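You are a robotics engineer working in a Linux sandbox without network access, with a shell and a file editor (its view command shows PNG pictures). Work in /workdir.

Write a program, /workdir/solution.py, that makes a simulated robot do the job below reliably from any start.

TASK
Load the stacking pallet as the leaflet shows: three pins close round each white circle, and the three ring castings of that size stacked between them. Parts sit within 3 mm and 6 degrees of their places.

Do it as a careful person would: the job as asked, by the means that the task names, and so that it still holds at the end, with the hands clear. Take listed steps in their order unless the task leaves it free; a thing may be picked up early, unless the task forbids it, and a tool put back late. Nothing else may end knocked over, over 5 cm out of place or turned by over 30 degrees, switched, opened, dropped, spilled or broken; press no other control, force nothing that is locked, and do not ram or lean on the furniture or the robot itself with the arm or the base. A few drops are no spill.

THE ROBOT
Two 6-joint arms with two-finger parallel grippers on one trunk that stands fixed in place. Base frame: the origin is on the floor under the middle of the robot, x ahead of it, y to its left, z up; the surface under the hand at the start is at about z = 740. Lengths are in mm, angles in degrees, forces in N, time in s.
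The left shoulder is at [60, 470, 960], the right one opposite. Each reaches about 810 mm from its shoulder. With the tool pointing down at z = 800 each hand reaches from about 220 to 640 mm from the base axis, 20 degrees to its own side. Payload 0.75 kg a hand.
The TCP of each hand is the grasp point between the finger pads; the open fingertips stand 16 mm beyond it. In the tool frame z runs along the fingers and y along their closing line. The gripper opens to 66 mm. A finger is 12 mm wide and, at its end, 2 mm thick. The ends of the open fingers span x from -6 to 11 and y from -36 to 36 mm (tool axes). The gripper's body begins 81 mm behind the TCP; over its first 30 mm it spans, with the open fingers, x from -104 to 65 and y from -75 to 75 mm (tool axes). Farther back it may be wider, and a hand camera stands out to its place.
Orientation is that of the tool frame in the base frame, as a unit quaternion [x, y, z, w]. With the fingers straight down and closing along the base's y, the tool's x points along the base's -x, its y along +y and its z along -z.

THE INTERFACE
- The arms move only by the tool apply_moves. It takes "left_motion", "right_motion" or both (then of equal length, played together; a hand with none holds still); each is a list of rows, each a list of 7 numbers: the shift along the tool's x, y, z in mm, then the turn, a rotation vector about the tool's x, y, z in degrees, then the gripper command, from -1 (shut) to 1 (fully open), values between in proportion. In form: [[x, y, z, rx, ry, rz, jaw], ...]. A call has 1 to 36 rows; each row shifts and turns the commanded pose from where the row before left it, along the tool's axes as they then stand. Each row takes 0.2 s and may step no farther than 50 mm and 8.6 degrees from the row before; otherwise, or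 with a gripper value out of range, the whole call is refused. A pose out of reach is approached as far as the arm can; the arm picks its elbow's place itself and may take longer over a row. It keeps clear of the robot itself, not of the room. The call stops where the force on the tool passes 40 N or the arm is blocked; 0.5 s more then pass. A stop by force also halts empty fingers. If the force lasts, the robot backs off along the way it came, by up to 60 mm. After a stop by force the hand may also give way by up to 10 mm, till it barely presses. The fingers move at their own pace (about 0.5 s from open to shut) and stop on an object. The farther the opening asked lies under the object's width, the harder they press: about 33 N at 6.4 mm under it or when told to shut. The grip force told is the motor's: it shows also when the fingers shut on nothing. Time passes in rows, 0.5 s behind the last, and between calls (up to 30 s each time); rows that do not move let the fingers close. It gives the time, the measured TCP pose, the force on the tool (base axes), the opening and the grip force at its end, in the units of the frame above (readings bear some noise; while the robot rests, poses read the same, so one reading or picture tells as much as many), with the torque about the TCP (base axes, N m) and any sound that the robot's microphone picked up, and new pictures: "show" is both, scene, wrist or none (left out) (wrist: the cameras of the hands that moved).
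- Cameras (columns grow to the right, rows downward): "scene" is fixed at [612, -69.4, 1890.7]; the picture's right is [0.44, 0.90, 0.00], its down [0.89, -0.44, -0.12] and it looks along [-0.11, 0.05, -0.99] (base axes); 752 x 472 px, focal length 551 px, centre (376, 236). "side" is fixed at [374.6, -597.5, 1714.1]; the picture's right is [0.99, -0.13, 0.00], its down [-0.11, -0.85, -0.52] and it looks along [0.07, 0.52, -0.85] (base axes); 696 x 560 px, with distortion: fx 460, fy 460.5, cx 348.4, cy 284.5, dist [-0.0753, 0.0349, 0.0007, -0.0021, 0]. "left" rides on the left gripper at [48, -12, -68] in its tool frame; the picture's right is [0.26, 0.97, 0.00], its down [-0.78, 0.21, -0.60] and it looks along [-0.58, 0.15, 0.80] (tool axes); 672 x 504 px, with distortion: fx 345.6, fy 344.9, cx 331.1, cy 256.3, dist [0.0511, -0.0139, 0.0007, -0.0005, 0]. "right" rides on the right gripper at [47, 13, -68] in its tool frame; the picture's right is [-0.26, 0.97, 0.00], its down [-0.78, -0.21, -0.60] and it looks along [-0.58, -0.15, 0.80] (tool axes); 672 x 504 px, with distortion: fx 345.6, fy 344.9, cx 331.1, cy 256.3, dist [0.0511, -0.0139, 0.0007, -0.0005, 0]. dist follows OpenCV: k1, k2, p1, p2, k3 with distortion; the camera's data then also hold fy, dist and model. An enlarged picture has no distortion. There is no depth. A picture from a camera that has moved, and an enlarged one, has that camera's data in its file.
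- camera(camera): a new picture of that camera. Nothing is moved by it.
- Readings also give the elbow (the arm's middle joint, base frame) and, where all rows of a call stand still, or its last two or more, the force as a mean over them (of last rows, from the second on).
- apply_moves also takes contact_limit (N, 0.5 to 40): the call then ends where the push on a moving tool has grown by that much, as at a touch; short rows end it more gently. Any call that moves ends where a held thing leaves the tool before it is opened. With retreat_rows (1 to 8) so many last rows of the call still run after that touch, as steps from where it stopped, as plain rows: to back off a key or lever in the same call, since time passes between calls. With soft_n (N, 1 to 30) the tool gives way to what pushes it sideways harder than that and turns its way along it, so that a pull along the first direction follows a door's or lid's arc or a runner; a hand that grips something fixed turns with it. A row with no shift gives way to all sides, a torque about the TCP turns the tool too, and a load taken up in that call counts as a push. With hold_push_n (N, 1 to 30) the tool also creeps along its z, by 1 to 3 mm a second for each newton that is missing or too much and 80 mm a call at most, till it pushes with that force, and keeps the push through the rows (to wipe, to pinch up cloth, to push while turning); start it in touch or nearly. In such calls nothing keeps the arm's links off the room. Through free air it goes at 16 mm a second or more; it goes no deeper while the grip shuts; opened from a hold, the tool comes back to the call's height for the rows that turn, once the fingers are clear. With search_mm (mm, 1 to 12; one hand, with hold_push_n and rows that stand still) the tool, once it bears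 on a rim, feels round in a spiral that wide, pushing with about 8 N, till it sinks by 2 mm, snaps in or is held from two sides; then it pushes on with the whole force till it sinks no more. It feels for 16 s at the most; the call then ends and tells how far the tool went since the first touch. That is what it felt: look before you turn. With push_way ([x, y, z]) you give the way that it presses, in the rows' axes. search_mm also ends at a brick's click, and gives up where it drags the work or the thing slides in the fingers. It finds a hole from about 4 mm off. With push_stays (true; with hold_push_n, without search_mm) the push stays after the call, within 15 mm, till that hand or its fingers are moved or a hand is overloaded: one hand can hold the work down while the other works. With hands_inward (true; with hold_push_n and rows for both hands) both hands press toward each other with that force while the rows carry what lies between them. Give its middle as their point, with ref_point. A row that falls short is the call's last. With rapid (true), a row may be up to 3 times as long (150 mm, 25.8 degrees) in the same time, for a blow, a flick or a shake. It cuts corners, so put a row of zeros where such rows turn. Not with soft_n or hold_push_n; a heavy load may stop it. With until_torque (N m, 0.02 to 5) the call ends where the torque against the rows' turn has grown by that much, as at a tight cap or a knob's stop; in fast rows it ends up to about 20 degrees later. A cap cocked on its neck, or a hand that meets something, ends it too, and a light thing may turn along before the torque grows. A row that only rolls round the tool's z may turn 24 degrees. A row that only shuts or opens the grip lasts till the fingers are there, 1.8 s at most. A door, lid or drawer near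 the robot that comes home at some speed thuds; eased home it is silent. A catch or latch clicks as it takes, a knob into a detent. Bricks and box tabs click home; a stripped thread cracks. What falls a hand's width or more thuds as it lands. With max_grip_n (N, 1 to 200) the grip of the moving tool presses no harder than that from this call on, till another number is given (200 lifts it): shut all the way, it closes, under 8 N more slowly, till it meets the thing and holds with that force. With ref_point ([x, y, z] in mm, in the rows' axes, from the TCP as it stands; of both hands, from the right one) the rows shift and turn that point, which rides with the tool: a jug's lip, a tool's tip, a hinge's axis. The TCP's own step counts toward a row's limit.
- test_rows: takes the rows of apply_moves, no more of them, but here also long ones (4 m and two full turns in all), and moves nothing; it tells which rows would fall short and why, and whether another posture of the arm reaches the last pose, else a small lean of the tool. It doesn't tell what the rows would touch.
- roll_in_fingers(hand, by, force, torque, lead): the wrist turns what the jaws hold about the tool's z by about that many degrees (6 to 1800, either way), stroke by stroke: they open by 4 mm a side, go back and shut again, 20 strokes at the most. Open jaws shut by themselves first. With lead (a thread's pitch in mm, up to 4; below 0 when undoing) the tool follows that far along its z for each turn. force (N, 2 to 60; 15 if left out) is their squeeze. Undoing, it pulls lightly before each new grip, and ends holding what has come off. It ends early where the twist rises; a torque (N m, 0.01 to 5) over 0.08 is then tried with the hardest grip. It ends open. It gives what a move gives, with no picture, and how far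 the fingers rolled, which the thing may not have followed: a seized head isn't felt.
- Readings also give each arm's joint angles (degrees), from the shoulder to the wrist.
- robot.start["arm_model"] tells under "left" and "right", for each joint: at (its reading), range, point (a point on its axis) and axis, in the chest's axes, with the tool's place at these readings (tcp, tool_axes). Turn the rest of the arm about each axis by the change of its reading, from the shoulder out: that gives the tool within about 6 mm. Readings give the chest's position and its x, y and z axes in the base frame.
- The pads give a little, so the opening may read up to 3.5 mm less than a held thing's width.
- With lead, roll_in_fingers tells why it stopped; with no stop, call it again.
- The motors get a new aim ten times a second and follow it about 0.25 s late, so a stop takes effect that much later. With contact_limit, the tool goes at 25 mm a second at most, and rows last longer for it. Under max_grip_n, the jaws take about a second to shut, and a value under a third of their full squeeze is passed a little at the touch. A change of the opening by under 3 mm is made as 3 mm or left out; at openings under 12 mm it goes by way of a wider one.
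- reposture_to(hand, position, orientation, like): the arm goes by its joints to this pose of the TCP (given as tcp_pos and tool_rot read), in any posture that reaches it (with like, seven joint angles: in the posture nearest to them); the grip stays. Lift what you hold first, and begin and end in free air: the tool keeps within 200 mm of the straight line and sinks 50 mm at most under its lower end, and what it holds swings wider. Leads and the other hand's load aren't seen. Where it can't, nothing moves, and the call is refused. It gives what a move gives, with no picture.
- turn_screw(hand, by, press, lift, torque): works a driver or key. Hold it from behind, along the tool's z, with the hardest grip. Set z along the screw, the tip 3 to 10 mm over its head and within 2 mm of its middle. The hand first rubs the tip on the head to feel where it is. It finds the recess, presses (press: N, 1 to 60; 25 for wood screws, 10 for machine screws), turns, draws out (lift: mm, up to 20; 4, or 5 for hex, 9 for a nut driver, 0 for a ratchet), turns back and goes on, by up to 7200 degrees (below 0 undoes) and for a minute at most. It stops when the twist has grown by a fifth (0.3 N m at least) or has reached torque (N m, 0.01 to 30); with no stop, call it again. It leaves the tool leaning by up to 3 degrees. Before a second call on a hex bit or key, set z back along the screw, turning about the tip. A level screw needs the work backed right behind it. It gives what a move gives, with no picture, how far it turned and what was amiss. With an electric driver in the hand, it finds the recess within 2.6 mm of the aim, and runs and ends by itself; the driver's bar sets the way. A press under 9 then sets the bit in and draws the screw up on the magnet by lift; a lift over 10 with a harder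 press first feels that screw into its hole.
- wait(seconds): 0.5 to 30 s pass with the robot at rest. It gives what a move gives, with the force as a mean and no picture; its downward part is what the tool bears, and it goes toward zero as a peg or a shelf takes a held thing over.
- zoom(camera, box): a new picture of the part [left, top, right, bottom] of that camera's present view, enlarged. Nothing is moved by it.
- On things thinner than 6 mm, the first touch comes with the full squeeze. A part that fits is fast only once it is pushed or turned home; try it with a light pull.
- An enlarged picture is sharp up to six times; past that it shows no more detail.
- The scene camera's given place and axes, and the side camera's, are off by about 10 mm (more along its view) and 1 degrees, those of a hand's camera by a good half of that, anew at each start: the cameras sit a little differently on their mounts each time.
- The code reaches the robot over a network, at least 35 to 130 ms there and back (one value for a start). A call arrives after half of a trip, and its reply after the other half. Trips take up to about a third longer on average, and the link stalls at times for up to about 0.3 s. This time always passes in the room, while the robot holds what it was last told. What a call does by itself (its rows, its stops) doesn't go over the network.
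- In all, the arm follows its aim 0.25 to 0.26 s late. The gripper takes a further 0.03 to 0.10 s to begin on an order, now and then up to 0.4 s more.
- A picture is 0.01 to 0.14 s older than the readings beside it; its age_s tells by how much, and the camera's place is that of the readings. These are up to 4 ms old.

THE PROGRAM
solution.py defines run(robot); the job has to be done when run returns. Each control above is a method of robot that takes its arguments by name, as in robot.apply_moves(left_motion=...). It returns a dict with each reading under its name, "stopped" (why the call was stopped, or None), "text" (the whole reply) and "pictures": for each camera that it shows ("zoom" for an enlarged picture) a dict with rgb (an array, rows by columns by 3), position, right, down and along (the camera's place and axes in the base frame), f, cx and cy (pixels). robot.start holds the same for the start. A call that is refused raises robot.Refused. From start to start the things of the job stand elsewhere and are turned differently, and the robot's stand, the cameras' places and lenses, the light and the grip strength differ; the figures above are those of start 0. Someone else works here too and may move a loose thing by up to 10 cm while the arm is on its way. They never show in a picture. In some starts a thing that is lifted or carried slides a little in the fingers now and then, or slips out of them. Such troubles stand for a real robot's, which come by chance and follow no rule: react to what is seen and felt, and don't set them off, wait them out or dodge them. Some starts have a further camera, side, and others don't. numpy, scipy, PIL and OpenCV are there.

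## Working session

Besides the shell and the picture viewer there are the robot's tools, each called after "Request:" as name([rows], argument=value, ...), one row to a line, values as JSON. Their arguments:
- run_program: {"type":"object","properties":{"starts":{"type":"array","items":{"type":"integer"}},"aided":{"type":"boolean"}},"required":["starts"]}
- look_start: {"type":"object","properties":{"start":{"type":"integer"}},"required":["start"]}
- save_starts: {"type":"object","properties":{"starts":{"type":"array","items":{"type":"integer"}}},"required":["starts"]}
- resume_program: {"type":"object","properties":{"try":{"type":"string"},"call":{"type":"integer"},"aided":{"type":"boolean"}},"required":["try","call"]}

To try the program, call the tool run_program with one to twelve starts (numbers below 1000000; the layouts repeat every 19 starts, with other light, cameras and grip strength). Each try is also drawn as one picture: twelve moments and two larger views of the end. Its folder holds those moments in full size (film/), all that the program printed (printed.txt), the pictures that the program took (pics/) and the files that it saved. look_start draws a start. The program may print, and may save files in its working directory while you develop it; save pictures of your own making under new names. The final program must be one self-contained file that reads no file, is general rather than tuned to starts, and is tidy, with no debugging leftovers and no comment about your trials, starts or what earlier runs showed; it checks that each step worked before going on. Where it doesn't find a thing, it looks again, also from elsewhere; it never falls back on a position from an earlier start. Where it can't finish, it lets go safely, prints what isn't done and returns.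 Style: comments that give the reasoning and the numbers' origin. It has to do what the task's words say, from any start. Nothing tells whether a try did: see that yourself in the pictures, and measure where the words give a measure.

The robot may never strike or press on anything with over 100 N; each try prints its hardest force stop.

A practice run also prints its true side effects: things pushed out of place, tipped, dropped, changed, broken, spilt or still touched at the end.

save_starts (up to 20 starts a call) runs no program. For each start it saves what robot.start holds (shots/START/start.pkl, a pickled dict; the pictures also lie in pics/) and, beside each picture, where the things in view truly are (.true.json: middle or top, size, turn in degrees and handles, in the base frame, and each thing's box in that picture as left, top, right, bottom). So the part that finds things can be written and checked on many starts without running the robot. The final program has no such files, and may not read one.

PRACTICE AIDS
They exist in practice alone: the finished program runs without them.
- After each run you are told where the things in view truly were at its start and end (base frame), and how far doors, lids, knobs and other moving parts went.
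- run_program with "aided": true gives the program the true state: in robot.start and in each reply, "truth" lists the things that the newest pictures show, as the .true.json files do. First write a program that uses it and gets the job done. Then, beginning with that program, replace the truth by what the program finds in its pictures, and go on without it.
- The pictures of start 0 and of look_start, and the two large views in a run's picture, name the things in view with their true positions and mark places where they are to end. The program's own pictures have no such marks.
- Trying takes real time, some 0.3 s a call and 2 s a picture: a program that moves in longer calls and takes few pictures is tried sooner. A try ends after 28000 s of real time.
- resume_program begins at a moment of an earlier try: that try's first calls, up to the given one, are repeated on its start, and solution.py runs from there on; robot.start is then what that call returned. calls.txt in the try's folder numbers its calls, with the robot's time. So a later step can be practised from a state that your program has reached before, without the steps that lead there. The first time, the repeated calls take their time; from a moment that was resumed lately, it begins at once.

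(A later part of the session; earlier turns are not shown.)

```bash
cd /workdir && ls && wc -l vis.py arm.py plan.py job.py devhook.py && cat runs/030_start43/dev.txt | cut -c1-220 | tail -150
```

```text
arm.py
arm0.py
cov.py
dev.py
dev.txt
devhook.py
ed.py
exp.py
exp2.py
exp_drop.py
exp_old.py
job.py
keep.py
layouts.pkl
mk.sh
o1.txt
o2.txt
old
pics
plan.py
runs
shots
sm.sh
solution.py
start0
t1.py
t10.py
t11.py
t12.py
t13.py
t14.py
t15.py
t16.py
t17.py
t18.py
t19.py
t2.py
t20.py
t21.py
t22.py
t23.py
t24.py
t25.py
t26.py
t27.py
t28.py
t3.py
t4.py
t5.py
t6.py
t7.py
t8.py
t9.py
v
vis.py
   805 vis.py
   352 arm.py
   158 plan.py
   950 job.py
    93 devhook.py
  2358 total
  over [ 0.2 -0.2  5.9]
  cones [ 2.1 -0.  -9.8]
  down [5.4 2.  9.3] 0.0
  down [7.1 3.1 8.5] 0.0
RETRY
  held 22 0.29 [ 0.1 -4.7] [6.  0.2 0.8] SLID
  pallet False 58 0.72 [-0. -0.  0.] [-0.1 -0.1 -0.1]
  held 29 0.39 [ 0.8 -5.6] [8.6 0.  0.2] SLID
  pallet False 56 0.69 [ 0.  0. -0.] [ 0.2 -0.1  0.1]
  over [0.1 0.3 6.9]
  cones [ -0.1   0.1 -10.6]
  down [3.  2.7 8.1] 0.0
  down [4.4 3.1 7.9] 0.0
RETRY
  held 30 0.4 [ 0.9 -4.7] [8.1 0.2 0.6] SLID
  pallet False 63 0.77 [-0. -0.  0.] [-0.1 -0.1 -0.1]
  held 24 0.32 [-0.2 -4.5] [6.6 0.3 0.5] SLID
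  pallet False 57 0.7 [ 0. -0.  0.] [0.1 0.  0. ]
  over [-0.8 -0.   5.1]
  cones [  1.6  -0.2 -10. ]
  down [4.3 1.6 8.1] 0.0
  down [6.3 2.3 8.2] 0.0
RETRY
  held 25 0.33 [ 0.5 -4.7] [7.9 0.2 0.4] SLID
  pallet False 61 0.76 [-0. -0.  0.] [-0.2 -0.  -0.1]
  held 28 0.37 [ 0.1 -5.1] [7.7 0.6 0.4] SLID
  pallet False 55 0.69 [-0.   0.1 -0. ] [0.3 0.1 0.1]
  over [-0.1  0.5  7.2]
  cones [ -2.8  -0.7 -14.8]
  down [1.  2.4 7.5] 0.0
  down [2.9 2.9 7.1] 0.0
RETRY
  held 25 0.34 [ 0.2 -4.3] [7.7 0.6 0.4] SLID
  pallet False 63 0.77 [-0.  -0.1 -0. ] [-0.4  0.2 -0.2]
Setback: the medium ring does not go into its place
unload free [405.  50. 756.]
  held 33 0.37 [-5.2 -6.6] [ 5.1  1.1 -7.8] SLID
  touch 6 [ 4.  -2.9  7.7]
  sprang [ 0.6  3.1 -4.9]
  survey 0.78 [(1, 408.0, 45.0), (2, 687.0, 306.0), (2, 631.0, -212.0), (2, 775.0, 494.0)]
plan medium ring (1, 2) cost 0.9 left tilt 39 depth 9 free [408.1  45.5 756. ] -> stack [1 2]
  ring 116 0.99 [-0.1 -0.1] [ 0.7  1.  -0.1]
  ring 95 0.97 [-0.  0.] [-0.   0.1  0. ]
  grip at [ 0.3 -1.1  0.2]
  lifted 15.0 [ 0.2  0.1 25.7]
  held 63 0.79 [ 0.1 -0.6] [-1.8 -1.2  0.3] 
  held 71 0.85 [  0.3 -10.1] [ 1.9  0.7 -0.8] 
  pallet False 72 0.8 [ 0.   0.  -0.1] [0.7 0.2 0.6]
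  held 61 0.72 [-0. -0.] [-0.  0. -0.] 
  pallet False 64 0.77 [ 0.  -0.1  0.1] [-0.4 -0.1 -0.6]
  over [0.4 0.3 5.6]
  cones [  0.6  -1.8 -10.5]
  down [-0.1 -2.1 -0.6] 0.0
  centre [ 1.7 -0.  -0.8]
  centre [ 0.3  2.5 -0.8]
  centre [-1.   2.2 -1. ]
  centre [-1.1  1.9 -1. ]
  centre [-0.2 -0.  -0.6]
  let go [-0.1  0.2 -0.6] [-3.1 -1.8 -4. ]
  sprang [-1.5 -1.8  0.3]
  pallet False 88 0.78 [ 0.  0. -0.] [ 0.2  0.  -0.2]
  placed 82 0.91 [-0.3  0.1] [-1.7 -0.1 -0.7]
plan small ring (2, 0) cost 2.0 right tilt 33 depth 9 free [ 630.8 -211.6  756. ] -> stack [2 0]
  ring 115 0.97 [ 0.1 -0.1] [-0.1 -0.1 -0.1]
  ring 110 0.96 [0. 0.] [ 0.  -0.1  0. ]
  grip at [-2.2 -0.9  0.6]
  lifted 58.9 [-1.8 -1.2 27.3]
  held 94 0.92 [-0.1 -0.1] [ 1.5 -0.1  0.2] 
  held 89 0.87 [ 0.2 -0. ] [ 0.2 -0.  -0.1] 
  pallet True 140 0.8 [-0.  -0.1 -0.3] [-0.6 -0.2 -1.3]
  held 92 0.9 [-0.1  0. ] [-0.1  0.   0. ] 
  pallet True 145 0.85 [ 0.2 -0.2  0.1] [0.3 0.  0.6]
  over [-0.4 -1.1  3.1]
  cones [-1.1 -0.4 -8.9]
  down [2.7 0.2 3.8] 0.0
  down [3.3 0.1 0. ] 0.0
  centre [ 1.8 -0.6 -0.1]
  centre [ 0.8 -0.5 -0.2]
  let go [ 0.8  0.4 -0.2] [-2.4 -3.3 -9. ]
  sprang [-0.3  0.3  0.6]
  pallet True 136 0.82 [-0.1  0.  -0. ] [ 0.3  0.1 -0.1]
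  placed 49 0.89 [0.2 0.1] [ 0.4 -0.2 -0.3]
plan small ring (2, 1) cost 4.6 left tilt 36 depth 9 free [686.8 306.  756. ] -> free [405.  50. 756.]
  ring 113 0.97 [-0.1  0. ] [-0.6  0.   0. ]
  ring 94 0.9 [-0.  0.] [ 0.1  0.1 -0. ]
  grip at [0.2 2.5 0.4]
  lifted 14.3 [ 0.6  0.2 25.3]
  held 58 0.79 [ 0.5 -1.7] [-1.7 -1.5  0.3] 
  held 54 0.71 [-0.5 -0.3] [-0.1  0.1 -0.2] 
  touch 6 [ 1.5 -1.4 -0.1]
  sprang [0.7 1.3 0.2]
plan small ring (2, 1) cost 2.0 right tilt 33 depth 9 free [405.  50. 756.] -> stack [2 1]
  ring 115 0.98 [ 0.3 -0.1] [ 1.2 -2.  -0.4]
  ring 112 0.97 [-0.  0.] [-0.  -0.1  0.1]
  grip at [ 2.1 -1.5  1.1]
  lifted 59.3 [-0.5  0.8 26.7]
  held 103 0.98 [-0.4 -0.1] [ 0.6 -0.   0.3] 
Setback: the right hand has no room or reach for the small ring
unload free [405.  50. 756.]
  held 102 0.97 [-0.  0.] [-0. -0.  0.] 
  touch 6 [ 1.9  2.5 -0.1]
  sprang [ 0.6  0.1 -0.1]
  survey 0.78 [(2, 775.0, 494.0), (2, 407.0, 53.0)]
plan small ring (2, 1) cost 2.0 right tilt 33 depth 9 free [407.3  53.  756. ] -> stack [2 1]
  ring 118 1.0 [-0.  -0.3] [-0.5  0.8 -0.3]
  ring 112 0.97 [0. 0.] [-0.  -0.1  0.1]
  grip at [1.3 0.9 0.2]
  lifted 59.1 [ 1.5  1.  27. ]
  held 89 0.87 [0.1 0.1] [ 0.4 -0.1 -0.1] 
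  held 92 0.88 [ 0.1 -0.2] [ 0.1 -0.  -0.2] 
  pallet True 58 0.6 [ 0.1 -0.1 -0. ] [ 0.6 -0.3 -0.2]
  held 91 0.88 [-0.1  0. ] [-0.1  0.   0.1] 
  pallet True 97 0.82 [ 0.1 -0.1 -0. ] [ 0.2 -0.2  0. ]
  over [ 1.7 -0.1  5.1]
  cones [ 0.2  1.9 -9.8]
  down [ 0.2  0.8 23.1] 20.0
  down [-0.3  0.7 18.4] 20.0
  let go [-0.8  0.1 18.4] [ 0.  0. 15.]
  sprang [ 0.1 -0.   0.4]
  pallet True 122 0.79 [-0.  0.  0.] [0.  0.  0.2]
  placed 71 0.95 [-0.1  0.1] [-0.3  0.3 -0.1]
plan small ring (2, 2) cost 9.6 left tilt 48 depth 9 free [775.4 493.8 756. ] -> free [405. -25. 756.]
  ring 116 1.0 [0. 0.] [-0.8 -0.5  0. ]
  ring 96 0.96 [0. 0.] [ 0.1  0.  -0. ]
  grip at [-0.1  2.6  0.3]
  lifted 59.3 [-0.5  1.1 29. ]
  held 63 0.68 [-0.  -0.8] [ 0.6 -0.   0.6] 
  held 91 0.98 [-0.1  0.6] [ 0.3  0.  -0.4] 
  touch 6 [ 1.7 -2.8  0.1]
  sprang [-0.2 -0.5  1.1]
plan small ring (2, 2) cost 0.8 right tilt 33 depth 9 free [405. -25. 756.] -> stack [2 2]
  ring 117 1.0 [ 0.2 -0. ] [ 1.1 -3.  -0.3]
  ring 94 0.97 [-0.  0.] [ 0.1 -0.2  0.1]
  grip at [ 0.5 -0.4  0.4]
  lifted 14.0 [-0.4 -3.5 22.3]
  held 75 0.94 [ 0.6 -1.1] [-0.9 -1.5  0.6] 
  held 67 0.83 [-0.1 -0. ] [-0.1  0.1 -0.1] 
  pallet False 34 0.74 [ 0.1  0.1 -0.1] [ 0.2 -0.5  0. ]
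  held 56 0.69 [-0. -0.] [-0.1  0.   0. ] 
  pallet False 32 0.68 [ 0.1 -0.1  0.1] [ 0.2  0.5 -0.2]
  over [-0.1 -0.6  4.1]
  cones [ 1.2  0.4 -9.5]
  down [ 1.9 -0.5  0.2] 0.0
  centre [ 1.8 -0.8  0.2]
  centre [ 0.7 -0.1  0.3]
  let go [0.6 0.4 0.3] [-2.9 -1.  -4. ]
  sprang [-0.9 -0.2 -1.3]
  pallet False 44 0.85 [-0. -0.  0.] [-0.1 -0.1  0. ]
  placed 75 0.95 [-0.2  0. ] [ 0.8 -0.3  0.2]
END 18
```

```bash
cd /workdir && cat job.py
```

```text
# ----------------------------------------------------------------------------
# The bench: what stands where, kept up to date from pictures.
# ----------------------------------------------------------------------------

# A place where a part is or is to be. Its kind, and what `at` then holds:
#   "block", "pallet": the hole's number      "free": the middle of the top (a ring, or a pin on its spigot)
#   "stack": circle and level                 "lying": the middle of a pin's top, its heading and its lean
#   "leaning": the middle of the top of a ring that has fallen onto something, and its turn about x and y
Site = namedtuple("Site", "kind at")

HOLE_SITES = [Site("pallet", k) for k in range(len(HOLES))] + [Site("block", k) for k in range(len(BLOCK_HOLES))]

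# The leaflet's order: the pins round circles 1, 2 and 3, then the large, medium and small rings.
STEPS = [(PIN, site) for site in HOLE_SITES[:9]]
STEPS += [(ring, Site("stack", (ring.size, level))) for ring in RINGS for level in range(3)]

PIN_MIDDLE = -Z * PIN_LENGTH / 2

TILES = [np.array([x, y, TABLE_Z]) for x in range(300, 900, 220) for y in range(-550, 551, 220)]  # for searching the whole table


def yaw_of(T):
    return np.arctan2(T[1, 0], T[0, 0])


def lying_site(middle, heading, lean=np.pi / 2):
    return Site("lying", (*(middle - apply(leaning(heading, lean), PIN_MIDDLE)), heading, lean))


def lies_flat(site):
    return site.kind == "lying" and site.at[4] == np.pi / 2


class Bench:
    def __init__(self, robot, arms):
        self.robot, self.arms = robot, arms
        self.pallet = self.block = None
        self.mounts = {}  # the fixed cameras' poses in the pallet's frame
        self.things = [(PIN, site) for site in HOLE_SITES if site.kind == "block"]  # (part, site) of all that isn't in a hand
        self.lost = []  # where the pins that aren't accounted for were last

    def place_of(self, site):
        """The middle of the top of a part at this site."""
        if site.kind == "block":
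            return apply(self.block, BLOCK_HOLES[site.at] + Z * PIN_ABOVE)
        if site.kind == "pallet":
            return apply(self.pallet, HOLES[site.at] + Z * PIN_ABOVE)
        if site.kind == "stack":
            return apply(self.pallet, CIRCLES[site.at[0]] + Z * RING_H * (site.at[1] + 1))
        return np.array(site.at[:3])

    def pose_of(self, site):
        if site.kind == "leaning":
            return pose(rot([*site.at[3:], 0]), site.at[:3])
        return shift(self.place_of(site)) @ (leaning(*site.at[3:]) if site.kind == "lying" else np.eye(4))

    def middle_of(self, site):
        """The middle of a pin at this site."""
        return apply(self.pose_of(site), PIN_MIDDLE)

    def count(self, part):
        return sum(thing is part for thing, _ in self.things)

    def empty_holes(self):
        return [site for site in HOLE_SITES if (PIN, site) not in self.things]

    def floor(self, point):
        """The height of the mat, the pallet, the block or a ring under this point."""
        tops = [T[2, 3] for T, box in ((self.pallet, PALLET_BOX), (self.block, BLOCK_BOX)) if box_gap(apply(inv(T), point)[:2], box) == 0]
        tops += [self.place_of(site)[2] for part, site in self.things
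                 if part is not PIN and part.bore < norm((point - self.place_of(site))[:2]) < part.radius]
        return max(tops, default=TABLE_Z)

    def ground(self, without=None):
        pins, rings = [], []
        for part, site in self.things:
            if site == without:
                continue
            if site.kind == "lying":
                pins += list(apply(self.pose_of(site), np.outer(np.arange(4, PIN_LENGTH, 7), -Z)) + Z * PIN_R)
            elif part is PIN:
                pins.append(self.place_of(site))
            else:
                rings.append((part, self.place_of(site)))
        clamps = [apply(self.pallet, corners_of([[60, y - 16], [106, y + 16]]) + Z * 14) for y in (-143, 154)]
        trunk = corners_of([[0, -800], [185, 800]]) + Z * (TABLE_Z + 180)  # with the room that the arms keep from it
        return Ground([apply(self.pallet, corners_of(PALLET_BOX)), apply(self.block, corners_of(BLOCK_BOX)), trunk, *clamps], pins, rings)

    def set_block(self, T):
        """The block looks the same every quarter turn; its holes keep their numbers by the nearest of these."""
        yaw = yaw_of(T)
        if self.block is not None:
            yaw = yaw_of(self.block) + wrap(4 * (yaw - yaw_of(self.block))) / 4
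        self.block = flat_pose(*T[:2, 3], TABLE_Z + BLOCK_H, yaw)

    def lose(self, site, message):
        """Strike off the pin at this site; the Trouble returned sets off the search for it."""
        self.things.remove((PIN, site))
        return Trouble(message, self.middle_of(site))

    def clear_for(self, arm):
        for other in self.arms:
            if other is not arm:
                other.park()

    def hide_things(self, pic, camera, but=None, nearer=False):
        """A copy of the picture without what the parts cover, save the one at this site (nearer: only pins before it)."""
        pic = pic.copy()
        reach = norm(self.place_of(but)[:2] - camera[:2, 3]) if nearer else np.inf
        for part, site in self.things:
            if site != but and not (nearer and part is not PIN) and norm(self.place_of(site)[:2] - camera[:2, 3]) - 2 * PIN_R < reach:
                for piece in part.pieces:
                    pic.hide(apply(inv(camera) @ self.pose_of(site), piece * [1, 1, PIN_ABOVE / PIN_LENGTH if site in HOLE_SITES else 1]))
        return pic

    # -- From afar

    def zoom(self, name, pic, camera, point, half):
        """An enlarged picture that shows `half` mm round a point; None if that is out of view."""
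        p = apply(inv(camera), point)
        uv, w = pic.project(p), half * pic.f[0] / p[2]
        if not pic.visible(uv, -w / 2):
            return None
        box = np.r_[np.maximum(uv - w, 0), np.minimum(uv + w, pic.size)].astype(int).tolist()
        return Picture(self.robot.zoom(camera=name, box=box)["pictures"]["zoom"])

    def fixed_camera(self, name, pic):
        """A fixed camera's true pose, from the pallet's holes and circles in an enlarged picture."""
        near = None if name in self.mounts or self.pallet is None else self.zoom(name, pic, pic.pose, self.pallet[:3, 3], 210)
        if near is not None:
            prior = inv(near.pose) @ self.pallet
            T = match_holes(near, prior, spread(2, 20), HOLES)
            if T is not None:
                fit = fit_pallet(near, T, prior, carried(inv(prior), spread(1.5, 25)), HOLES)
                print("  camera", name, fit.hits, round(fit.share, 2))  # DEV
                if fit.hits > 100:
                    self.mounts[name] = inv(fit.pose)
        return self.pallet @ self.mounts[name] if name in self.mounts else pic.pose

    def fixed_views(self):
        """The fixed cameras' names, pictures and poses, with both arms out of the way."""
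        for name in ("scene", "side"):
            if name in self.robot.start["pictures"]:
                self.clear_for(None)
                pic = Picture(self.robot.camera(camera=name)["pictures"][name])
                note("far", None, pic, camera=self.fixed_camera(name, pic), P=self.pallet)  # DEV
                yield name, pic, self.fixed_camera(name, pic)

    def far_views(self):
        """Pictures of the table, each with its camera's pose; the later ones are for what the first one misses."""
        for _, pic, camera in self.fixed_views():
            yield pic, camera
        for arm in self.arms:
            self.clear_for(arm)
            for bearing in -arm.outward * np.array([0, 25, 50]):
                place = arm.shoulder * [1, 1, 0] + around(420, bearing) + Z * (TABLE_Z + 300)
                arm.travel(pose(tool_axes(np.radians(bearing), 0.6), place))
                yield arm.look(), arm.camera

    def close_ups(self, points):
        """The fixed cameras' enlarged pictures of 160 mm round each point, less all known parts; each with its camera's pose and the point."""
        for name, pic, camera in self.fixed_views():
            for point in points:
                self.clear_for(None)
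                near = self.zoom(name, pic, camera, np.r_[point[:2], TABLE_Z], 160)
                if near is not None:
                    note("lying", None, near, camera=camera, point=point, truth=TRUTH[0], P=self.pallet, B=self.block)  # DEV
                    yield self.hide_things(near, camera), camera, point

    def locate_pallet(self):
        for pic, camera in self.far_views():
            self.pallet = find_pallet(pic, camera)
            if self.pallet is not None:
                return
        raise Trouble("the pallet is not to be seen")

    def survey(self):
        """Find the block and the loose rings anew, looking on until all are accounted for."""
        others = [(part, site) for part, site in self.things if part is PIN or site.kind == "stack"]
        stacked = [part.size for part, _ in others if part is not PIN]
        rings, block_seen = [], False
        for pic, camera in self.far_views():
            if self.arms[0].leaflet is None:
                self.arms[0].leaflet = self.arms[1].leaflet = find_leaflet(pic, camera)
            if not block_seen:
                block, score = find_block(pic, camera, [450, 0], 450, self.pallet)
                block_seen = score > 0.6
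                if block_seen:
                    self.set_block(block)
            rings += [(size, p) for size, p in find_rings(pic, camera) if all(norm(p - q) > 50 for _, q in rings)]
            print("  survey", round(score, 2), [(size, *p[:2].round().tolist()) for size, p in rings])  # DEV
            if block_seen and np.bincount(stacked + [size for size, _ in rings], minlength=3).min() >= 3:
                break
        if self.block is None:
            raise Trouble("the block with the pins is not to be seen")
        self.things = others + [(RINGS[size], Site("free", (*p[:2], TABLE_Z + RING_H))) for size, p in rings]

    # -- By the hands' cameras

    def calibrate(self, arm, anchor):
        """Find the hand's camera by the fingers, and the arm's errors by the pallet.

        anchor: first move the pallet, known to some 20 mm from afar, to where this arm finds it.
        """
        self.clear_for(arm)
        for circle, up, tilt in ((1 - arm.outward, 150, 0.3), (1, 200, 0.45), (1 - arm.outward, 110, 0.5)):
            centre = CIRCLES[int(circle)]
            place = apply(self.pallet, centre)
            heading = arm.bearing(place)
            arm.travel(pose(tool_axes(heading, tilt), place + Z * up - rot(Z * heading) @ X * 60))
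            pic = Picture(self.robot.camera(camera=arm.name)["pictures"][arm.name])
            fingers = find_fingers(pic, arm.opening, arm.eye)
            if fingers.share < 0.6:
                continue
            arm.eye = fingers.pose
            hide_fingers(pic, arm.eye, arm.opening)
            prior, doubt = inv(arm.camera) @ self.pallet, spread(3, 25)
            T = match_holes(pic, prior, doubt, HOLES)
            fit = None if T is None else fit_pallet(pic, T, prior, doubt, HOLES)
            print("first", arm.name, round(fingers.share, 2), fit and (fit.hits, round(fit.share, 2)))  # DEV
            note("first", arm, pic, P=self.pallet)  # DEV
            if fit is not None and fit.share > 0.6 and fit.hits > 120:
                if anchor:
                    self.pallet = shift((apply(arm.camera @ fit.pose, centre) - place) * [1, 1, 0]) @ self.pallet
                arm.doubt(self.pallet)
                arm.learn(self.pallet, fit)
                return
        raise Trouble("the %s hand's camera does not find its fingers and the pallet" % arm.name)

    def near_views(self, point, turns):
        """Pictures of a place by the hand that gets there most easily, turned so far from the arm's heading; each with its arm."""
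        for turn in np.radians(turns):
            views = [(arm, arm.overview(point, arm.bearing(point) + turn, tilt)) for arm in self.arms for tilt in (0.15, 0.35, 0.55)]
            strains = [arm.strain(arm.to_read(T)) + arm.into_leaflet(T) + (norm(T[:3, 3] - point) - 160) / 200 for arm, T in views]
            if min(strains) < 1.3:
                arm, T = views[np.argmin(strains)]
                self.clear_for(arm)
                arm.jaw = MAX_OPENING
                arm.travel(T)
                pic = arm.look()
                self.see_holder(arm, pic, point)
                yield arm, pic

    def see_held(self, arm, pic):
        """Measure how the part sits in the fingers."""
        fit = find_held_pin(pic, arm.eye, arm.hold) if arm.part is PIN else find_held_ring(pic, arm.eye, arm.part.size, arm.hold)
        d = difference(arm.eye @ inv(arm.hold), fit.pose)  # DEV
        print("  held", fit.hits, round(fit.share, 2), np.degrees(d[:2]), d[3:], "SLID" * int(norm(d[3:]) > 4))  # DEV
        note("held", arm, pic, hold=arm.hold, part=arm.part.name, fit=fit.pose, truth=TRUTH[0])  # DEV
        if fit.share > 0.6:
            arm.hold = inv(fit.pose) @ arm.eye

    def see_pallet(self, arm, pic):
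        """Correct the arm's pose by the pallet; False if that isn't seen."""
        pic = self.hide_things(pic, arm.camera)
        for piece in arm.part.pieces if arm.part is not None else []:
            pic.hide(apply(arm.eye @ inv(arm.hold), piece))
        holes = HOLES[[site.at for site in self.empty_holes() if site.kind == "pallet"]]
        prior, doubt = inv(arm.camera) @ self.pallet, 4 * arm.doubt(self.pallet)
        T = match_holes(pic, prior, doubt, holes)
        fit = fit_pallet(pic, prior if T is None else T, prior, doubt, holes, (14, 7, 3, 2) if T is None else (6, 3, 2))
        seen = fit.share > 0.55 and fit.hits > 25
        before = arm.tool  # DEV
        if seen:
            arm.learn(self.pallet, fit)
        d = difference(before, arm.tool)  # DEV
        print("  pallet", T is not None, fit.hits, round(fit.share, 2), np.degrees(d[:3]), d[3:])  # DEV
        note("pallet", arm, pic, P=self.pallet, hold=arm.hold, part=arm.part and arm.part.name, free=np.packbits(pic.free), prior=prior, doubt=doubt, holes=holes)  # DEV
        return seen

    def see_block(self, arm, pic, search):
        """Correct the block's pose and the arm's by the block's edges; with `search` also if it has been moved."""
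        pic = self.hide_things(pic, arm.camera)
        top = corners_of(PALLET_BOX)
        pic.hide(apply(inv(arm.camera) @ self.pallet, np.vstack([top, top - Z * PALLET_H])), 8)
        loose = spread(np.array([0.05, 0.05, 2 if search else 0.3]), np.array([5, 5, 0.2]) if search else np.array([0.5, 0.5, 0.2]))
        guess = self.block
        for _ in range(1 + search):
            prior = inv(arm.camera) @ guess
            fit = fit_block(pic, prior, prior, 4 * arm.doubt(guess) + loose, (24, 12, 5, 2.5) if search else (10, 5, 2.5))
            note("block", arm, pic, B=guess)  # DEV
< truncated lines 284-652 >
...       arm.settle(place @ hold, GRIP_POINT, 1.0, 8)
        else:
            # With only 3 mm to spare on either side, fingers that span the ring come in along their length.
            arm.settle(shift(Z * 7) @ place @ hold if part.by_wall(hold) else place @ hold @ shift(-Z * 18), GRIP_POINT, 1.5, 8, 3)
            arm.line(shift(-Z * 3) @ place @ hold, 4, free=False)
        self.close_on(arm, part, hold, site, place)

        gripped = arm.tool
        arm.line(shift(Z * 30) @ gripped, 6, free=False)
        print("  lifted", arm.opening, arm.tool[:3, 3] - gripped[:3, 3])  # DEV
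        if arm.tool[2, 3] < gripped[2, 3] + 15:
            # A pin that cants in its hole only wedges harder when pulled.
            arm.line(shift(-Z * 3) @ gripped, 4, free=False)
            self.release(arm, site)
            raise Trouble("the %s sticks" % part.name)
        arm.retrim()
        bench.see_held(arm, arm.look())
        dev_drop(self, arm); dev_drop3(self, arm, site)  # DEV
        return True

    def close_on(self, arm, part, hold, site, place):
        print("  grip at", place[:3, :3].T @ arm.offset(place @ hold, GRIP_POINT))  # DEV
        arm.grip(0)
        if abs(arm.opening - part.opening(hold)) > 5:
            print("  opening", arm.opening)  # DEV
            arm.grip(part.opening(hold, self.gap(site, True)))
            message = "the fingers did not close on the %s" % part.name
            raise self.bench.lose(site, message) if part is PIN else Trouble(message)
        self.bench.things.remove((part, site))
        arm.part, arm.hold = part, inv(place) @ arm.tool
        # Closing has drawn hand and part together along the closing line. It also swings a ring that is
        # held by its curved wall, until the pads lie on its diameter (measured: to within 1 mm of this).
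        pads = apply(arm.hold, GRIP_POINT)
        arm.hold[1, 3] += apply(hold, GRIP_POINT)[1] - pads[1]
        if part.by_wall(hold):
            arm.hold[0, 3] += 3.5 * tilt_of(hold) - 0.6 - pads[0]

    def sight(self, arm):
        """Measure the held part and the pallet in one picture."""
        pic = arm.look()
        self.bench.see_held(arm, pic)
        self.bench.see_pallet(arm, pic)

    def bottom(self, arm, place):
        """Where the middle of the held part's underside is, from where it would be at this place."""
        return arm.offset(place @ arm.hold, apply(inv(arm.hold), -Z * arm.part.height))

    def hover(self, arm, place, up):
        arm.settle(shift(Z * up) @ place @ arm.hold, apply(inv(arm.hold), -Z * arm.part.height), 1.2, 4, 3)

    def slide(self, arm, place, command, wanted):
        """Slide the lightly touching part toward `wanted` (mm from the place); returns the new command (likewise)."""
        step = 0.8 * (wanted - self.bottom(arm, place)) * [1, 1, 0]
        goal = np.r_[np.clip((command + step)[:2], -8, 8), command[2]]
        arm.follow([arm.to_read(shift(at) @ place @ arm.hold) for at in np.linspace(command, goal, 4)], free=False)
        return goal

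    def insert_pin(self, arm, place):
        """Feel the spigot into the hole below and push the pin home; True if it went in.

        The hole takes the spigot from about 1.2 mm off and the joints' friction makes the hand wander as much.
        So the spigot is set down lightly (8 mm of the soft arm's command are about 3 N) and slid over the hole.
        """
        mouth = shift(Z * SPIGOT_LENGTH) @ place
        self.hover(arm, mouth, 5)
        # Pressing down makes the arm creep forward by about a millimetre.
        command = -0.8 * place[:3, 0] - 8.5 * Z
        arm.line(shift(command) @ mouth @ arm.hold, 3, free=False)
        for step in range(12):
            now = self.bottom(arm, mouth)
            print("  feel", place[:3, :3].T @ now)  # DEV
            if now[2] > 4:
                return False  # it touched too early: it has slid in the fingers, or stands on something
            # On the hole's chamfer the spigot reads down to 2.8 mm deep. The full push comes only once it goes on sinking.
            if now[2] < -3.3:
                arm.line(shift([*now[:2] / 2, -14]) @ mouth @ arm.hold, 4, free=False)
                print("  push", place[:3, :3].T @ self.bottom(arm, mouth))  # DEV
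                if self.bottom(arm, mouth)[2] < -7:
                    arm.line(shift([*now[:2] / 2, -5]) @ place @ arm.hold, 4, free=False)
                    print("  home", place[:3, :3].T @ self.bottom(arm, mouth))  # DEV
                    return self.bottom(arm, mouth)[2] < -10
            # Aim at the middle first, then on a widening spiral round it.
            command = self.slide(arm, mouth, command, around(0.3 * step, 137.5 * step))
        return False

    def stack_ring(self, arm, place, drop):
        """Lower the ring between the pins, whose cones guide it from 4 mm off, and centre it; True if it went down."""
        mouth = pose(place[:3, :3], [*place[:2, 3], PINS_TOP_Z + RING_H])
        self.hover(arm, mouth, 6)
        print("  over", place[:3, :3].T @ self.bottom(arm, mouth))  # DEV
        arm.line(shift(-Z * 12) @ mouth @ arm.hold, 3, free=False)
        print("  cones", place[:3, :3].T @ self.bottom(arm, mouth))  # DEV
        if self.bottom(arm, mouth)[2] > -4:
            return False
        dev_drop2(self, arm)  # DEV
        command = Z * (drop if drop > 2 else -4)
        for _ in range(2):
            arm.line(shift(command) @ place @ arm.hold, 4, free=False)
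            print("  down", place[:3, :3].T @ self.bottom(arm, place), round(drop, 1))  # DEV
            if self.bottom(arm, place)[2] < drop + 3:
                break
            command = command - Z * 5
        else:
            return False
        self.centre(arm, place, command)
        return True

    def centre(self, arm, place, command):
        """Slide the ring to the middle: toward the gaps between the pins it has more play than the 3 mm allowed."""
        for _ in range(5):
            if norm(self.bottom(arm, place)[:2]) < 0.9:
                break
            command = self.slide(arm, place, command, np.zeros(3))
            print("  centre", place[:3, :3].T @ self.bottom(arm, place))  # DEV
        print("  let go", self.bottom(arm, place), command)  # DEV

    def release(self, arm, site):
        self.bench.things.append((arm.part, site))
        before = arm.tool  # DEV
        arm.let_go(arm.part.opening(arm.hold, self.gap(site, False)))
        print("  sprang", arm.offset(before, GRIP_POINT))  # DEV
        arm.line(arm.raised(arm.tool), 10)

    def true_up(self, views, part, site):
        """Check a stacked ring, and centre it again if letting go has nudged it. The picture tells its place to 0.7 mm."""
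        bench = self.bench
        for allowed in (2.0, 2.0, 2.3, 2.6, np.inf):
            off = bench.see_stacked(views, part, site)
            if off is None:
                # It was felt to go down between the pins, so it is there unless it shows elsewhere.
                print("NOT SEEN IN PLACE")  # DEV
                bench.survey()
                if bench.count(part) > 3:
                    bench.things.remove((part, site))
                    raise Trouble("the %s is not between its pins" % part.name)
                return
            if norm(off) < allowed:
                break
            move = self.route(part, [entry for entry in part.holds if part.by_wall(entry[0])], [site], [site], [])
            print("RECENTRE", part.name, site.at, off, "cost %.1f" % move.cost)  # DEV
            if np.isinf(move.cost):
                break
            self.shift_ring(move.arm, part, move.hold, site, off)
            views = bench.views_of(move.arm, site)
        if norm(off) > 3:
            print("Not done: a %s lies %.1f mm from its place" % (part.name, norm(off)))

    def shift_ring(self, arm, part, hold, site, off):
        """Take a stacked ring by its wall, `off` from its place, and slide it there without lifting it."""
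        bench = self.bench
        bench.clear_for(arm)
        arm.jaw = part.opening(hold, self.gap(site, True))
        place, drop = self.turned(arm, part, hold, site, True)
        for T in (arm.backed(place @ hold), shift(Z * (drop + 26)) @ place @ hold):
            arm.travel(T)
            pic = arm.look()
            bench.see_pallet(arm, pic)
        # Seen from here, the arm's own error drops out.
        seen = bench.see_stacked([(arm, pic)], part, site)
        lies = shift(off if seen is None else seen) @ place
        arm.settle(shift(Z * (RING_H + 2)) @ lies @ hold, GRIP_POINT, 1.0, 4)
        arm.line(shift(Z * max(drop, 4)) @ lies @ hold, 3, free=False)
        self.close_on(arm, part, hold, site, lies)
        self.centre(arm, place, self.bottom(arm, place) * [1, 1, 0] - Z * 4)
        self.release(arm, site)

    def set_down(self, arm, site):
        """Set the part down on the mat. That it is there is checked as it is picked up again."""
        place = self.turned(arm, arm.part, arm.hold, site, False)[0]
        arm.travel(shift(Z * 25) @ place @ arm.hold)
        self.bench.see_held(arm, arm.look())
        self.hover(arm, place, 10)
        arm.touch_down(place @ arm.hold)
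        dev_truth(self, arm)  # DEV
        self.release(arm, site)

    def put(self, arm, site):
        """Bring the held part to a site."""
        if site.kind in ("free", "lying"):
            return self.set_down(arm, site)
        part = arm.part
        place, drop = self.turned(arm, part, arm.hold, site, False)
        # A ring hides much of the pallet; from higher up more of it shows.
        arm.travel(shift(Z * 50 * (part is not PIN)) @ arm.backed(place @ arm.hold))
        self.sight(arm)
        for _ in range(4):
            place, drop = self.turned(arm, part, arm.hold, site, False)
            up = SPIGOT_LENGTH + 12 if part is PIN else PINS_TOP_Z + RING_H + 12 - place[2, 3]
            arm.travel(shift(Z * up) @ place @ arm.hold)
            self.sight(arm)
            if self.insert_pin(arm, place) if part is PIN else self.stack_ring(arm, place, drop):
                break
            print("RETRY")  # DEV
            arm.line(shift(Z * up) @ place @ arm.hold, 6)
            self.sight(arm)
        else:
            raise Trouble("the %s does not go into its place" % part.name)
        self.release(arm, site)
        if part is not PIN:
            self.true_up(self.bench.views_of(arm, site), part, site)
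        elif not any(self.bench.see_pin(*view, site) for view in self.bench.views_of(arm, site)):
            raise self.bench.lose(site, "the pin does not stand in its hole")

    def unload(self, arm):
        """Set down what the hand holds, at the easiest rest."""
        ground, here = self.bench.ground(), arm.tool[:3, 3]
        rests = {site: 0.0 for site in self.rests(arm.part)}
        if arm.part is PIN:
            for extra, sites in zip((3.0, 6.0), self.mat_rests(here)):
                rests.update(dict.fromkeys(sites, extra))
        for site in rests:
            rests[site] += self.stance(arm, ground, arm.part, arm.hold, site, False, 1.45).cost
        site = min(rests, key=rests.get)
        print("unload", site.kind, np.array(site.at))  # DEV
        self.put(arm, site)

    def recover(self, part, target):
        """Empty the hands and find everything anew."""
        bench = self.bench
        for arm in self.arms:
            if arm.part is not None:
                self.unload(arm)
        bench.survey()
        if bench.lost:
            bench.find_lost_pins()
        if part is not PIN and bench.count(part) < 3 and (part, target) not in bench.things:
            # A ring that slips out over the pins may fall between them.
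            if bench.see_stacked(bench.near_views(bench.place_of(target), (0, 40, -40)), part, target) is None:
                bench.find_fallen_ring(part)
            else:
                print("GUESS in the stack")  # DEV
                bench.things.append((part, target))
                self.true_up(bench.near_views(bench.place_of(target), (0, 40, -40)), part, target)

    def fill(self, part, target):
        """One step of the leaflet: bring such a part to the target."""
        self.setbacks, upset = 0, False
        for _ in range(MOST_MOVES):
            try:
                if upset:
                    self.recover(part, target)
                    upset = False
                if (part, target) in self.bench.things:
                    return
                move = self.next_move(part, target)
                if self.pick(move.arm, part, move.hold, move.source):
                    self.put(move.arm, move.target)
            except (Trouble, ValueError, cv2.error) as trouble:  # the latter two: a picture with nothing in it to fit
                print("Setback:", trouble)
                if not isinstance(trouble, Trouble): import traceback; print("NOT A TROUBLE", traceback.format_exc())  # DEV
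                self.setbacks, upset = self.setbacks + 1, True
                if getattr(trouble, "lost_at", None) is not None:
                    self.bench.lost.append(trouble.lost_at)
                if self.setbacks > MOST_SETBACKS:
                    break
        raise Trouble("no %s came to its place" % part.name)

    def work(self):
        self.bench.locate_pallet()
        for arm in self.arms:
            self.bench.calibrate(arm, arm is self.arms[0])
        self.bench.survey()
        for part, target in STEPS:
            self.fill(part, target)

    def lay_down_here(self, arm):
        """The last resort for a part that has found no rest: lower it until it bears on something, and only then open."""
        start = arm.tool
        for depth in np.arange(8, arm.lowest(start) - TABLE_Z + 24, 8):
            arm.line(shift(-Z * depth) @ start, 4, free=False)
            if arm.tool[2, 3] - start[2, 3] + depth > 8:
                break
        arm.let_go(arm.part.opening(arm.hold, RELEASE_GAP))

    def finish(self):
        """Empty the hands, take them clear of the work, and tell what is not done."""
        for arm in self.arms:
            for action in (self.unload, self.lay_down_here):
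                with suppress(Trouble):
                    if arm.part is not None:
                        action(arm)
            # A stop on the way up leaves the arm backed off, so a second try starts from free air.
            for _ in range(2):
                with suppress(Trouble):
                    arm.park()
        for part, site in STEPS:
            if (part, site) not in self.bench.things:
                print("Not done: a %s is missing at circle %d" % (part.name, 1 + (site.at // 3 if part is PIN else site.at[0])))


def run(robot):
    dev_start(robot)  # DEV
    job = Job(robot)
    try:
        job.work()
    except Trouble as trouble:
        print("Stopped:", trouble)
    job.finish()
    print("END", sum(step in job.bench.things for step in STEPS))  # DEV
```

```bash
cd /workdir && sed -n 280,480p job.py
```

```text
        for _ in range(1 + search):
            prior = inv(arm.camera) @ guess
            fit = fit_block(pic, prior, prior, 4 * arm.doubt(guess) + loose, (24, 12, 5, 2.5) if search else (10, 5, 2.5))
            note("block", arm, pic, B=guess)  # DEV
            print("  block", fit.hits, round(fit.share, 2), end=" ")  # DEV
            if fit.share > 0.7 and fit.hits > 8:
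                arm.learn(guess, fit, loose)
                old = self.block  # DEV
                self.set_block(arm.camera @ fit.pose)
                d = difference(old, self.block)  # DEV
                print(np.degrees(d[2:3]), d[3:5])  # DEV
                return True
            guess = find_block(pic, arm.camera, self.block[:3, 3], 40, self.pallet)[0]
        return False

    def see_holder(self, arm, pic, point):
        """Correct the arm's pose by the pallet and the block, where they are near this point."""
        if box_gap(apply(inv(self.pallet), point)[:2], PALLET_BOX) < 60:
            self.see_pallet(arm, pic)
        if box_gap(apply(inv(self.block), point)[:2], BLOCK_BOX) < 30:
            self.see_block(arm, pic, True)

    def see_pin(self, arm, pic, site):
        """Whether a pin is seen standing in this hole, within 3 mm and 5 degrees."""
        prior = inv(arm.camera) @ self.pose_of(site)
        pic = self.hide_things(pic, arm.camera, site, nearer=True)
        fit = fit_pin(pic, prior, prior, spread(np.array([1, 1, 0.1]), np.array([1, 1, 3])), (8, 5, 2.5), False)
        d = difference(prior, fit.pose)
        print("  pin", fit.hits, round(fit.share, 2), np.degrees(d[:2]), d[3:])  # DEV
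        note("pin", arm, pic, place=self.place_of(site))  # DEV
        return fit.share > 0.5 and norm(d[3:5]) < 3 and abs(d[5]) < 4.5 and norm(d[:2]) < np.radians(5)

    def go_by_pin(self, arm, pic, site):
        """Correct the arm's pose by the pin in this hole, as little of its holder shows from near by; False if no pin is seen."""
        place, play = self.pose_of(site), spread(np.array([1, 1, 0.05]), 0.7)
        prior = inv(arm.camera) @ place
        pic = self.hide_things(pic, arm.camera, site, nearer=True)
        T = search_pin(pic, prior, [1, 1, 0.1], [2.5, 2.5, 2], False).pose
        fit = fit_pin(pic, T, prior, 4 * arm.doubt(place) + play, (4, 2.5), False)
        d = difference(prior, fit.pose)  # DEV
        print("  by pin", fit.hits, round(fit.share, 2), np.degrees(d[:2]), d[3:])  # DEV
        note("bypin", arm, pic, place=self.place_of(site))  # DEV
        seen = fit.share > 0.6 and fit.hits > 25
        if seen:
            arm.learn(place, fit, play)
        return seen

    def see_ring(self, arm, pic, part, site, search):
        """Find a loose ring again, with `search` up to 150 mm from its site; returns its new site, or None."""
        pic = self.hide_things(pic, arm.camera, site)
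        place = self.pose_of(site)
        loose = spread(0.05, np.array([6, 6, 0.2]) if search else np.array([1, 1, 0.2]))
        doubt = 4 * arm.doubt(place) + loose
        guesses = [place]
        if search:
            guesses = ring_candidates(pic, arm.camera, *(np.arange(c - 190, c + 190, 2.0) for c in site.at[:2]), part.size) + guesses
        for guess in sorted(guesses, key=lambda guess: norm((guess - place)[:3, 3]) + 15 * (guess is place)):
            prior = inv(arm.camera) @ guess
            fit = fit_ring(pic, prior, part.size, prior, doubt, (16, 8, 4, 2.5))
            if fit.share > 0.6 and fit.hits > 30:
                arm.learn(guess, fit, loose)
                d = difference(place, arm.camera @ fit.pose)  # DEV
                print("  ring", fit.hits, round(fit.share, 2), np.degrees(d[:2]), d[3:])  # DEV
                note("ring", arm, pic, size=part.size, place=(arm.camera @ fit.pose)[:3, 3])  # DEV
                return Site("free", (*(arm.camera @ fit.pose)[:2, 3], guess[2, 3]))
            print("  no ring", fit.hits, round(fit.share, 2))  # DEV
        note("noring", arm, pic, size=part.size, place=self.place_of(site))  # DEV
        return None

    def see_leaning_ring(self, pic, camera, part, top, reach):
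        """The site of a ring, level or not, whose top lies within `reach` of this point; or None."""
        T = find_leaning_ring(pic, camera, top, part.size, reach)
        note("leaning", None, pic, camera=camera, size=part.size, top=top, reach=reach, T=T, truth=TRUTH[0], free=np.packbits(pic.free))  # DEV
        return None if T is None else Site("leaning", (*T[:3, 3], *rotvec(turn_onto(Z, T[:3, 2]))[:2]))

    def see_source(self, arm, part, site, search):
        """Find the part that is to be picked up; returns its site. search: it is not yet known to within 3 mm."""
        pic = arm.look()
        if site in HOLE_SITES:
            holder_seen = self.see_block(arm, pic, search) if site.kind == "block" else self.see_pallet(arm, pic)
            if search and not holder_seen:
                raise Trouble("the %s is not where it was" % site.kind)
            seen = site if search or self.go_by_pin(arm, pic, site) or holder_seen and self.see_pin(arm, pic, site) else None
        elif part is PIN:
            self.see_holder(arm, pic, self.place_of(site))
            seen = self.see_loose_pin(arm, pic, site, search)
        else:
            seen = self.see_ring(arm, pic, part, site, search) if site.kind == "free" else None
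            seen = seen or self.see_leaning_ring(self.hide_things(pic, arm.camera, site), arm.camera, part, self.place_of(site), 18)
        if seen is None:
            message = "the %s is not where it was" % part.name
            raise self.lose(site, message) if part is PIN else Trouble(message)
        self.things[self.things.index((part, site))] = (part, seen)
        return seen

    def views_of(self, arm, site):
        """Pictures of a site on the pallet, from where this hand is and then from other sides; each with its arm."""
        pic = arm.look()
        self.see_pallet(arm, pic)
        return chain([(arm, pic)], self.near_views(self.place_of(site), (0, 40)))

    def see_stacked(self, views, part, site):
        """How far to the side of its place a stacked ring lies; None if no view shows it level and at its height."""
        for arm, pic in views:
            prior = inv(arm.camera) @ self.pose_of(site)
            pic = self.hide_things(pic, arm.camera, site, nearer=True)
            fit = find_stacked_ring(pic, prior, part.size)
            d = difference(prior, fit.pose)
            print("  placed", fit.hits, round(fit.share, 2), np.degrees(d[:2]), d[3:])  # DEV
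            note("placed", arm, pic, part=part.name, place=self.place_of(site), P=self.pallet, free=np.packbits(pic.free))  # DEV
            if fit.share > 0.6 and fit.hits > 25 and abs(d[5]) < 3 and norm(d[:2]) < np.radians(4):
                return d[3:] * [1, 1, 0]
        return None

    # -- Parts that have fallen. A pin ends in a hole, standing on its spigot, or lying; a ring mostly flat on the mat.

    def find_fallen_ring(self, part):
        """The survey misses a ring that has come to rest on something: look all over the table, and at each find from near by."""
        for near, camera, point in self.close_ups(TILES):
            guess = self.see_leaning_ring(near, camera, part, point + Z * (RING_H + PALLET_H / 2), 115)
            for arm, pic in self.near_views(self.place_of(guess), (0, 40)) if guess else []:
                site = self.see_leaning_ring(self.hide_things(pic, arm.camera), arm.camera, part, self.place_of(guess), 18)
                print("GUESS ring", np.array(guess.at), "->", site and np.array(site.at))  # DEV
                if site is not None:
                    self.things.append((part, site))
                    return

    def grounded(self, point, camera, height):
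        """A picture tells a pin's distance only to 4 mm: slide its point along the line of sight to this height over the floor."""
        sight = point - camera[:3, 3]
        return point + sight * (self.floor(point) + height - point[2]) / sight[2]

    def standing_site(self, top, camera):
        sunk = self.grounded(top, camera, PIN_ABOVE)
        for site in self.empty_holes():
            if norm(self.place_of(site) - sunk) < 5 and top[2] < sunk[2] + SPIGOT_LENGTH / 2:
                return site
        return Site("free", tuple(self.grounded(top, camera, PIN_LENGTH)))

    def fallen_site(self, T, camera):
        middle, heading, lean = apply(T, PIN_MIDDLE), np.arctan2(T[1, 2], T[0, 2]), np.arccos(T[2, 2])
        # With an end on the lowest edge about, a ring's, it leans by 13 degrees at least.
        if abs(lean - np.pi / 2) < np.radians(9):
            return lying_site(self.grounded(middle, camera, PIN_R), heading)
        end = apply(T, 2 * PIN_MIDDLE * (lean < np.pi / 2))
        return lying_site(middle + self.grounded(end, camera, SPIGOT_R) - end, heading, lean)

    def search_lying(self, pic, camera, site):
        """Fit a pin that lies about here, either way round: flat, or leaning if there is an edge under it."""
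        middle, heading = self.middle_of(site), site.at[3]
        floors = [self.floor(middle + around(r, np.degrees(heading))) for r in range(-42, 43, 7)]
        fits = []
        for slope in np.radians([0, 22, -22, 45, -45] if max(floors) > min(floors) else [0]):
            z = min(floors) + SPIGOT_R + abs(np.sin(slope)) * PIN_LENGTH / 2 if slope else self.floor(middle) + PIN_R
            for lean in (np.pi / 2 + slope, -np.pi / 2 + slope):
                prior = inv(camera) @ self.pose_of(lying_site(np.r_[middle[:2], z], heading, lean))
                fit = search_pin(pic, prior, [5, 7 if slope else 0.7, 0.1], [4, 7, 6], True)
                print("    slope %.0f" % np.degrees(slope), fit.hits, round(fit.share, 2), "%.0f" % np.degrees(np.arccos((camera @ fit.pose)[2, 2])))  # DEV
                fits.append((fit.hits - 5 * bool(slope), fit))
        return max(fits, key=lambda fit: fit[0])[1]

    def see_loose_pin(self, arm, pic, site, search):
        """Find a pin again that is in no hole; returns its new site, or None."""
        pic = self.hide_things(pic, arm.camera, site)
        prior = inv(arm.camera) @ self.pose_of(site)
        if site.kind == "free":
            fit = search_pin(pic, prior, [1, 1, 0.1], [5, 5, 2] if search else [2.5, 2.5, 2], False)
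        elif search:
            fit = self.search_lying(pic, arm.camera, site)
        else:
            fit = search_pin(pic, prior, [2, 0.7 if lies_flat(site) else 3, 0.1], [3, 3, 3], True)
        T = arm.camera @ fit.pose
        print("  loose", site.kind, fit.hits, round(fit.share, 2), T[:3, 3], T[:3, 3] - self.place_of(site), "lean %.0f" % np.degrees(np.arccos(T[2, 2])))  # DEV
        note("loose", arm, pic, site=tuple(site), fit=fit.pose, search=search, P=self.pallet, B=self.block, truth=TRUTH[0], free=np.packbits(pic.free))  # DEV
        if site.kind == "lying":
            return self.fallen_site(T, arm.camera) if fit.share > 0.55 and fit.hits > 25 else None
        top = self.grounded(T[:3, 3], arm.camera, PIN_LENGTH)
        return Site("free", tuple(top)) if fit.share > 0.66 and fit.hits > 20 and abs(top[2] - T[2, 3]) < 7 else None

    def near_guesses(self, points):
        """From afar a standing pin is only a speck, so a hand's camera looks for it, some 70 mm round each point."""
        for point in points:
            for arm, pic in self.near_views(np.r_[point[:2], PINS_TOP_Z - 30], (0, 50, -50)):
                pic, camera = self.hide_things(pic, arm.camera), arm.camera
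                top = np.r_[point[:2], PINS_TOP_Z + 4]  # amid the heights that its top may have
                fit = max((search_pin(pic, inv(camera) @ shift(top + offset), [1, 1, 0.1], [20, 20, 9], False)
                           for offset in [0 * X, *around(45, range(0, 360, 60))]), key=lambda fit: fit.hits * fit.share)
                print("  standing?", fit.hits, round(fit.share, 2), (camera @ fit.pose)[:3, 3])  # DEV
                note("standing", arm, pic, top=top, fit=fit.pose, truth=TRUTH[0], free=np.packbits(pic.free))  # DEV
                guesses = [(lying.share, self.fallen_site(lying.pose, camera)) for lying in find_lying_pins(pic, camera, point, self.floor)]
                if fit.share > 0.66 and fit.hits > 20:
                    guesses.append((fit.share, self.standing_site((camera @ fit.pose)[:3, 3], camera)))
                yield from [site for _, site in sorted(guesses, reverse=True)[:2]]

    def far_guesses(self, points):
        """A pin that lies shows in the fixed cameras' enlarged pictures."""
        for near, camera, point in self.close_ups(points):
            yield from [self.fallen_site(fit.pose, camera) for fit in find_lying_pins(near, camera, point, self.floor)[:2]]

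    def confirmed(self, guess):
        """The site of the pin that a hand's camera, looking from another side, finds at this guess; or None."""
```

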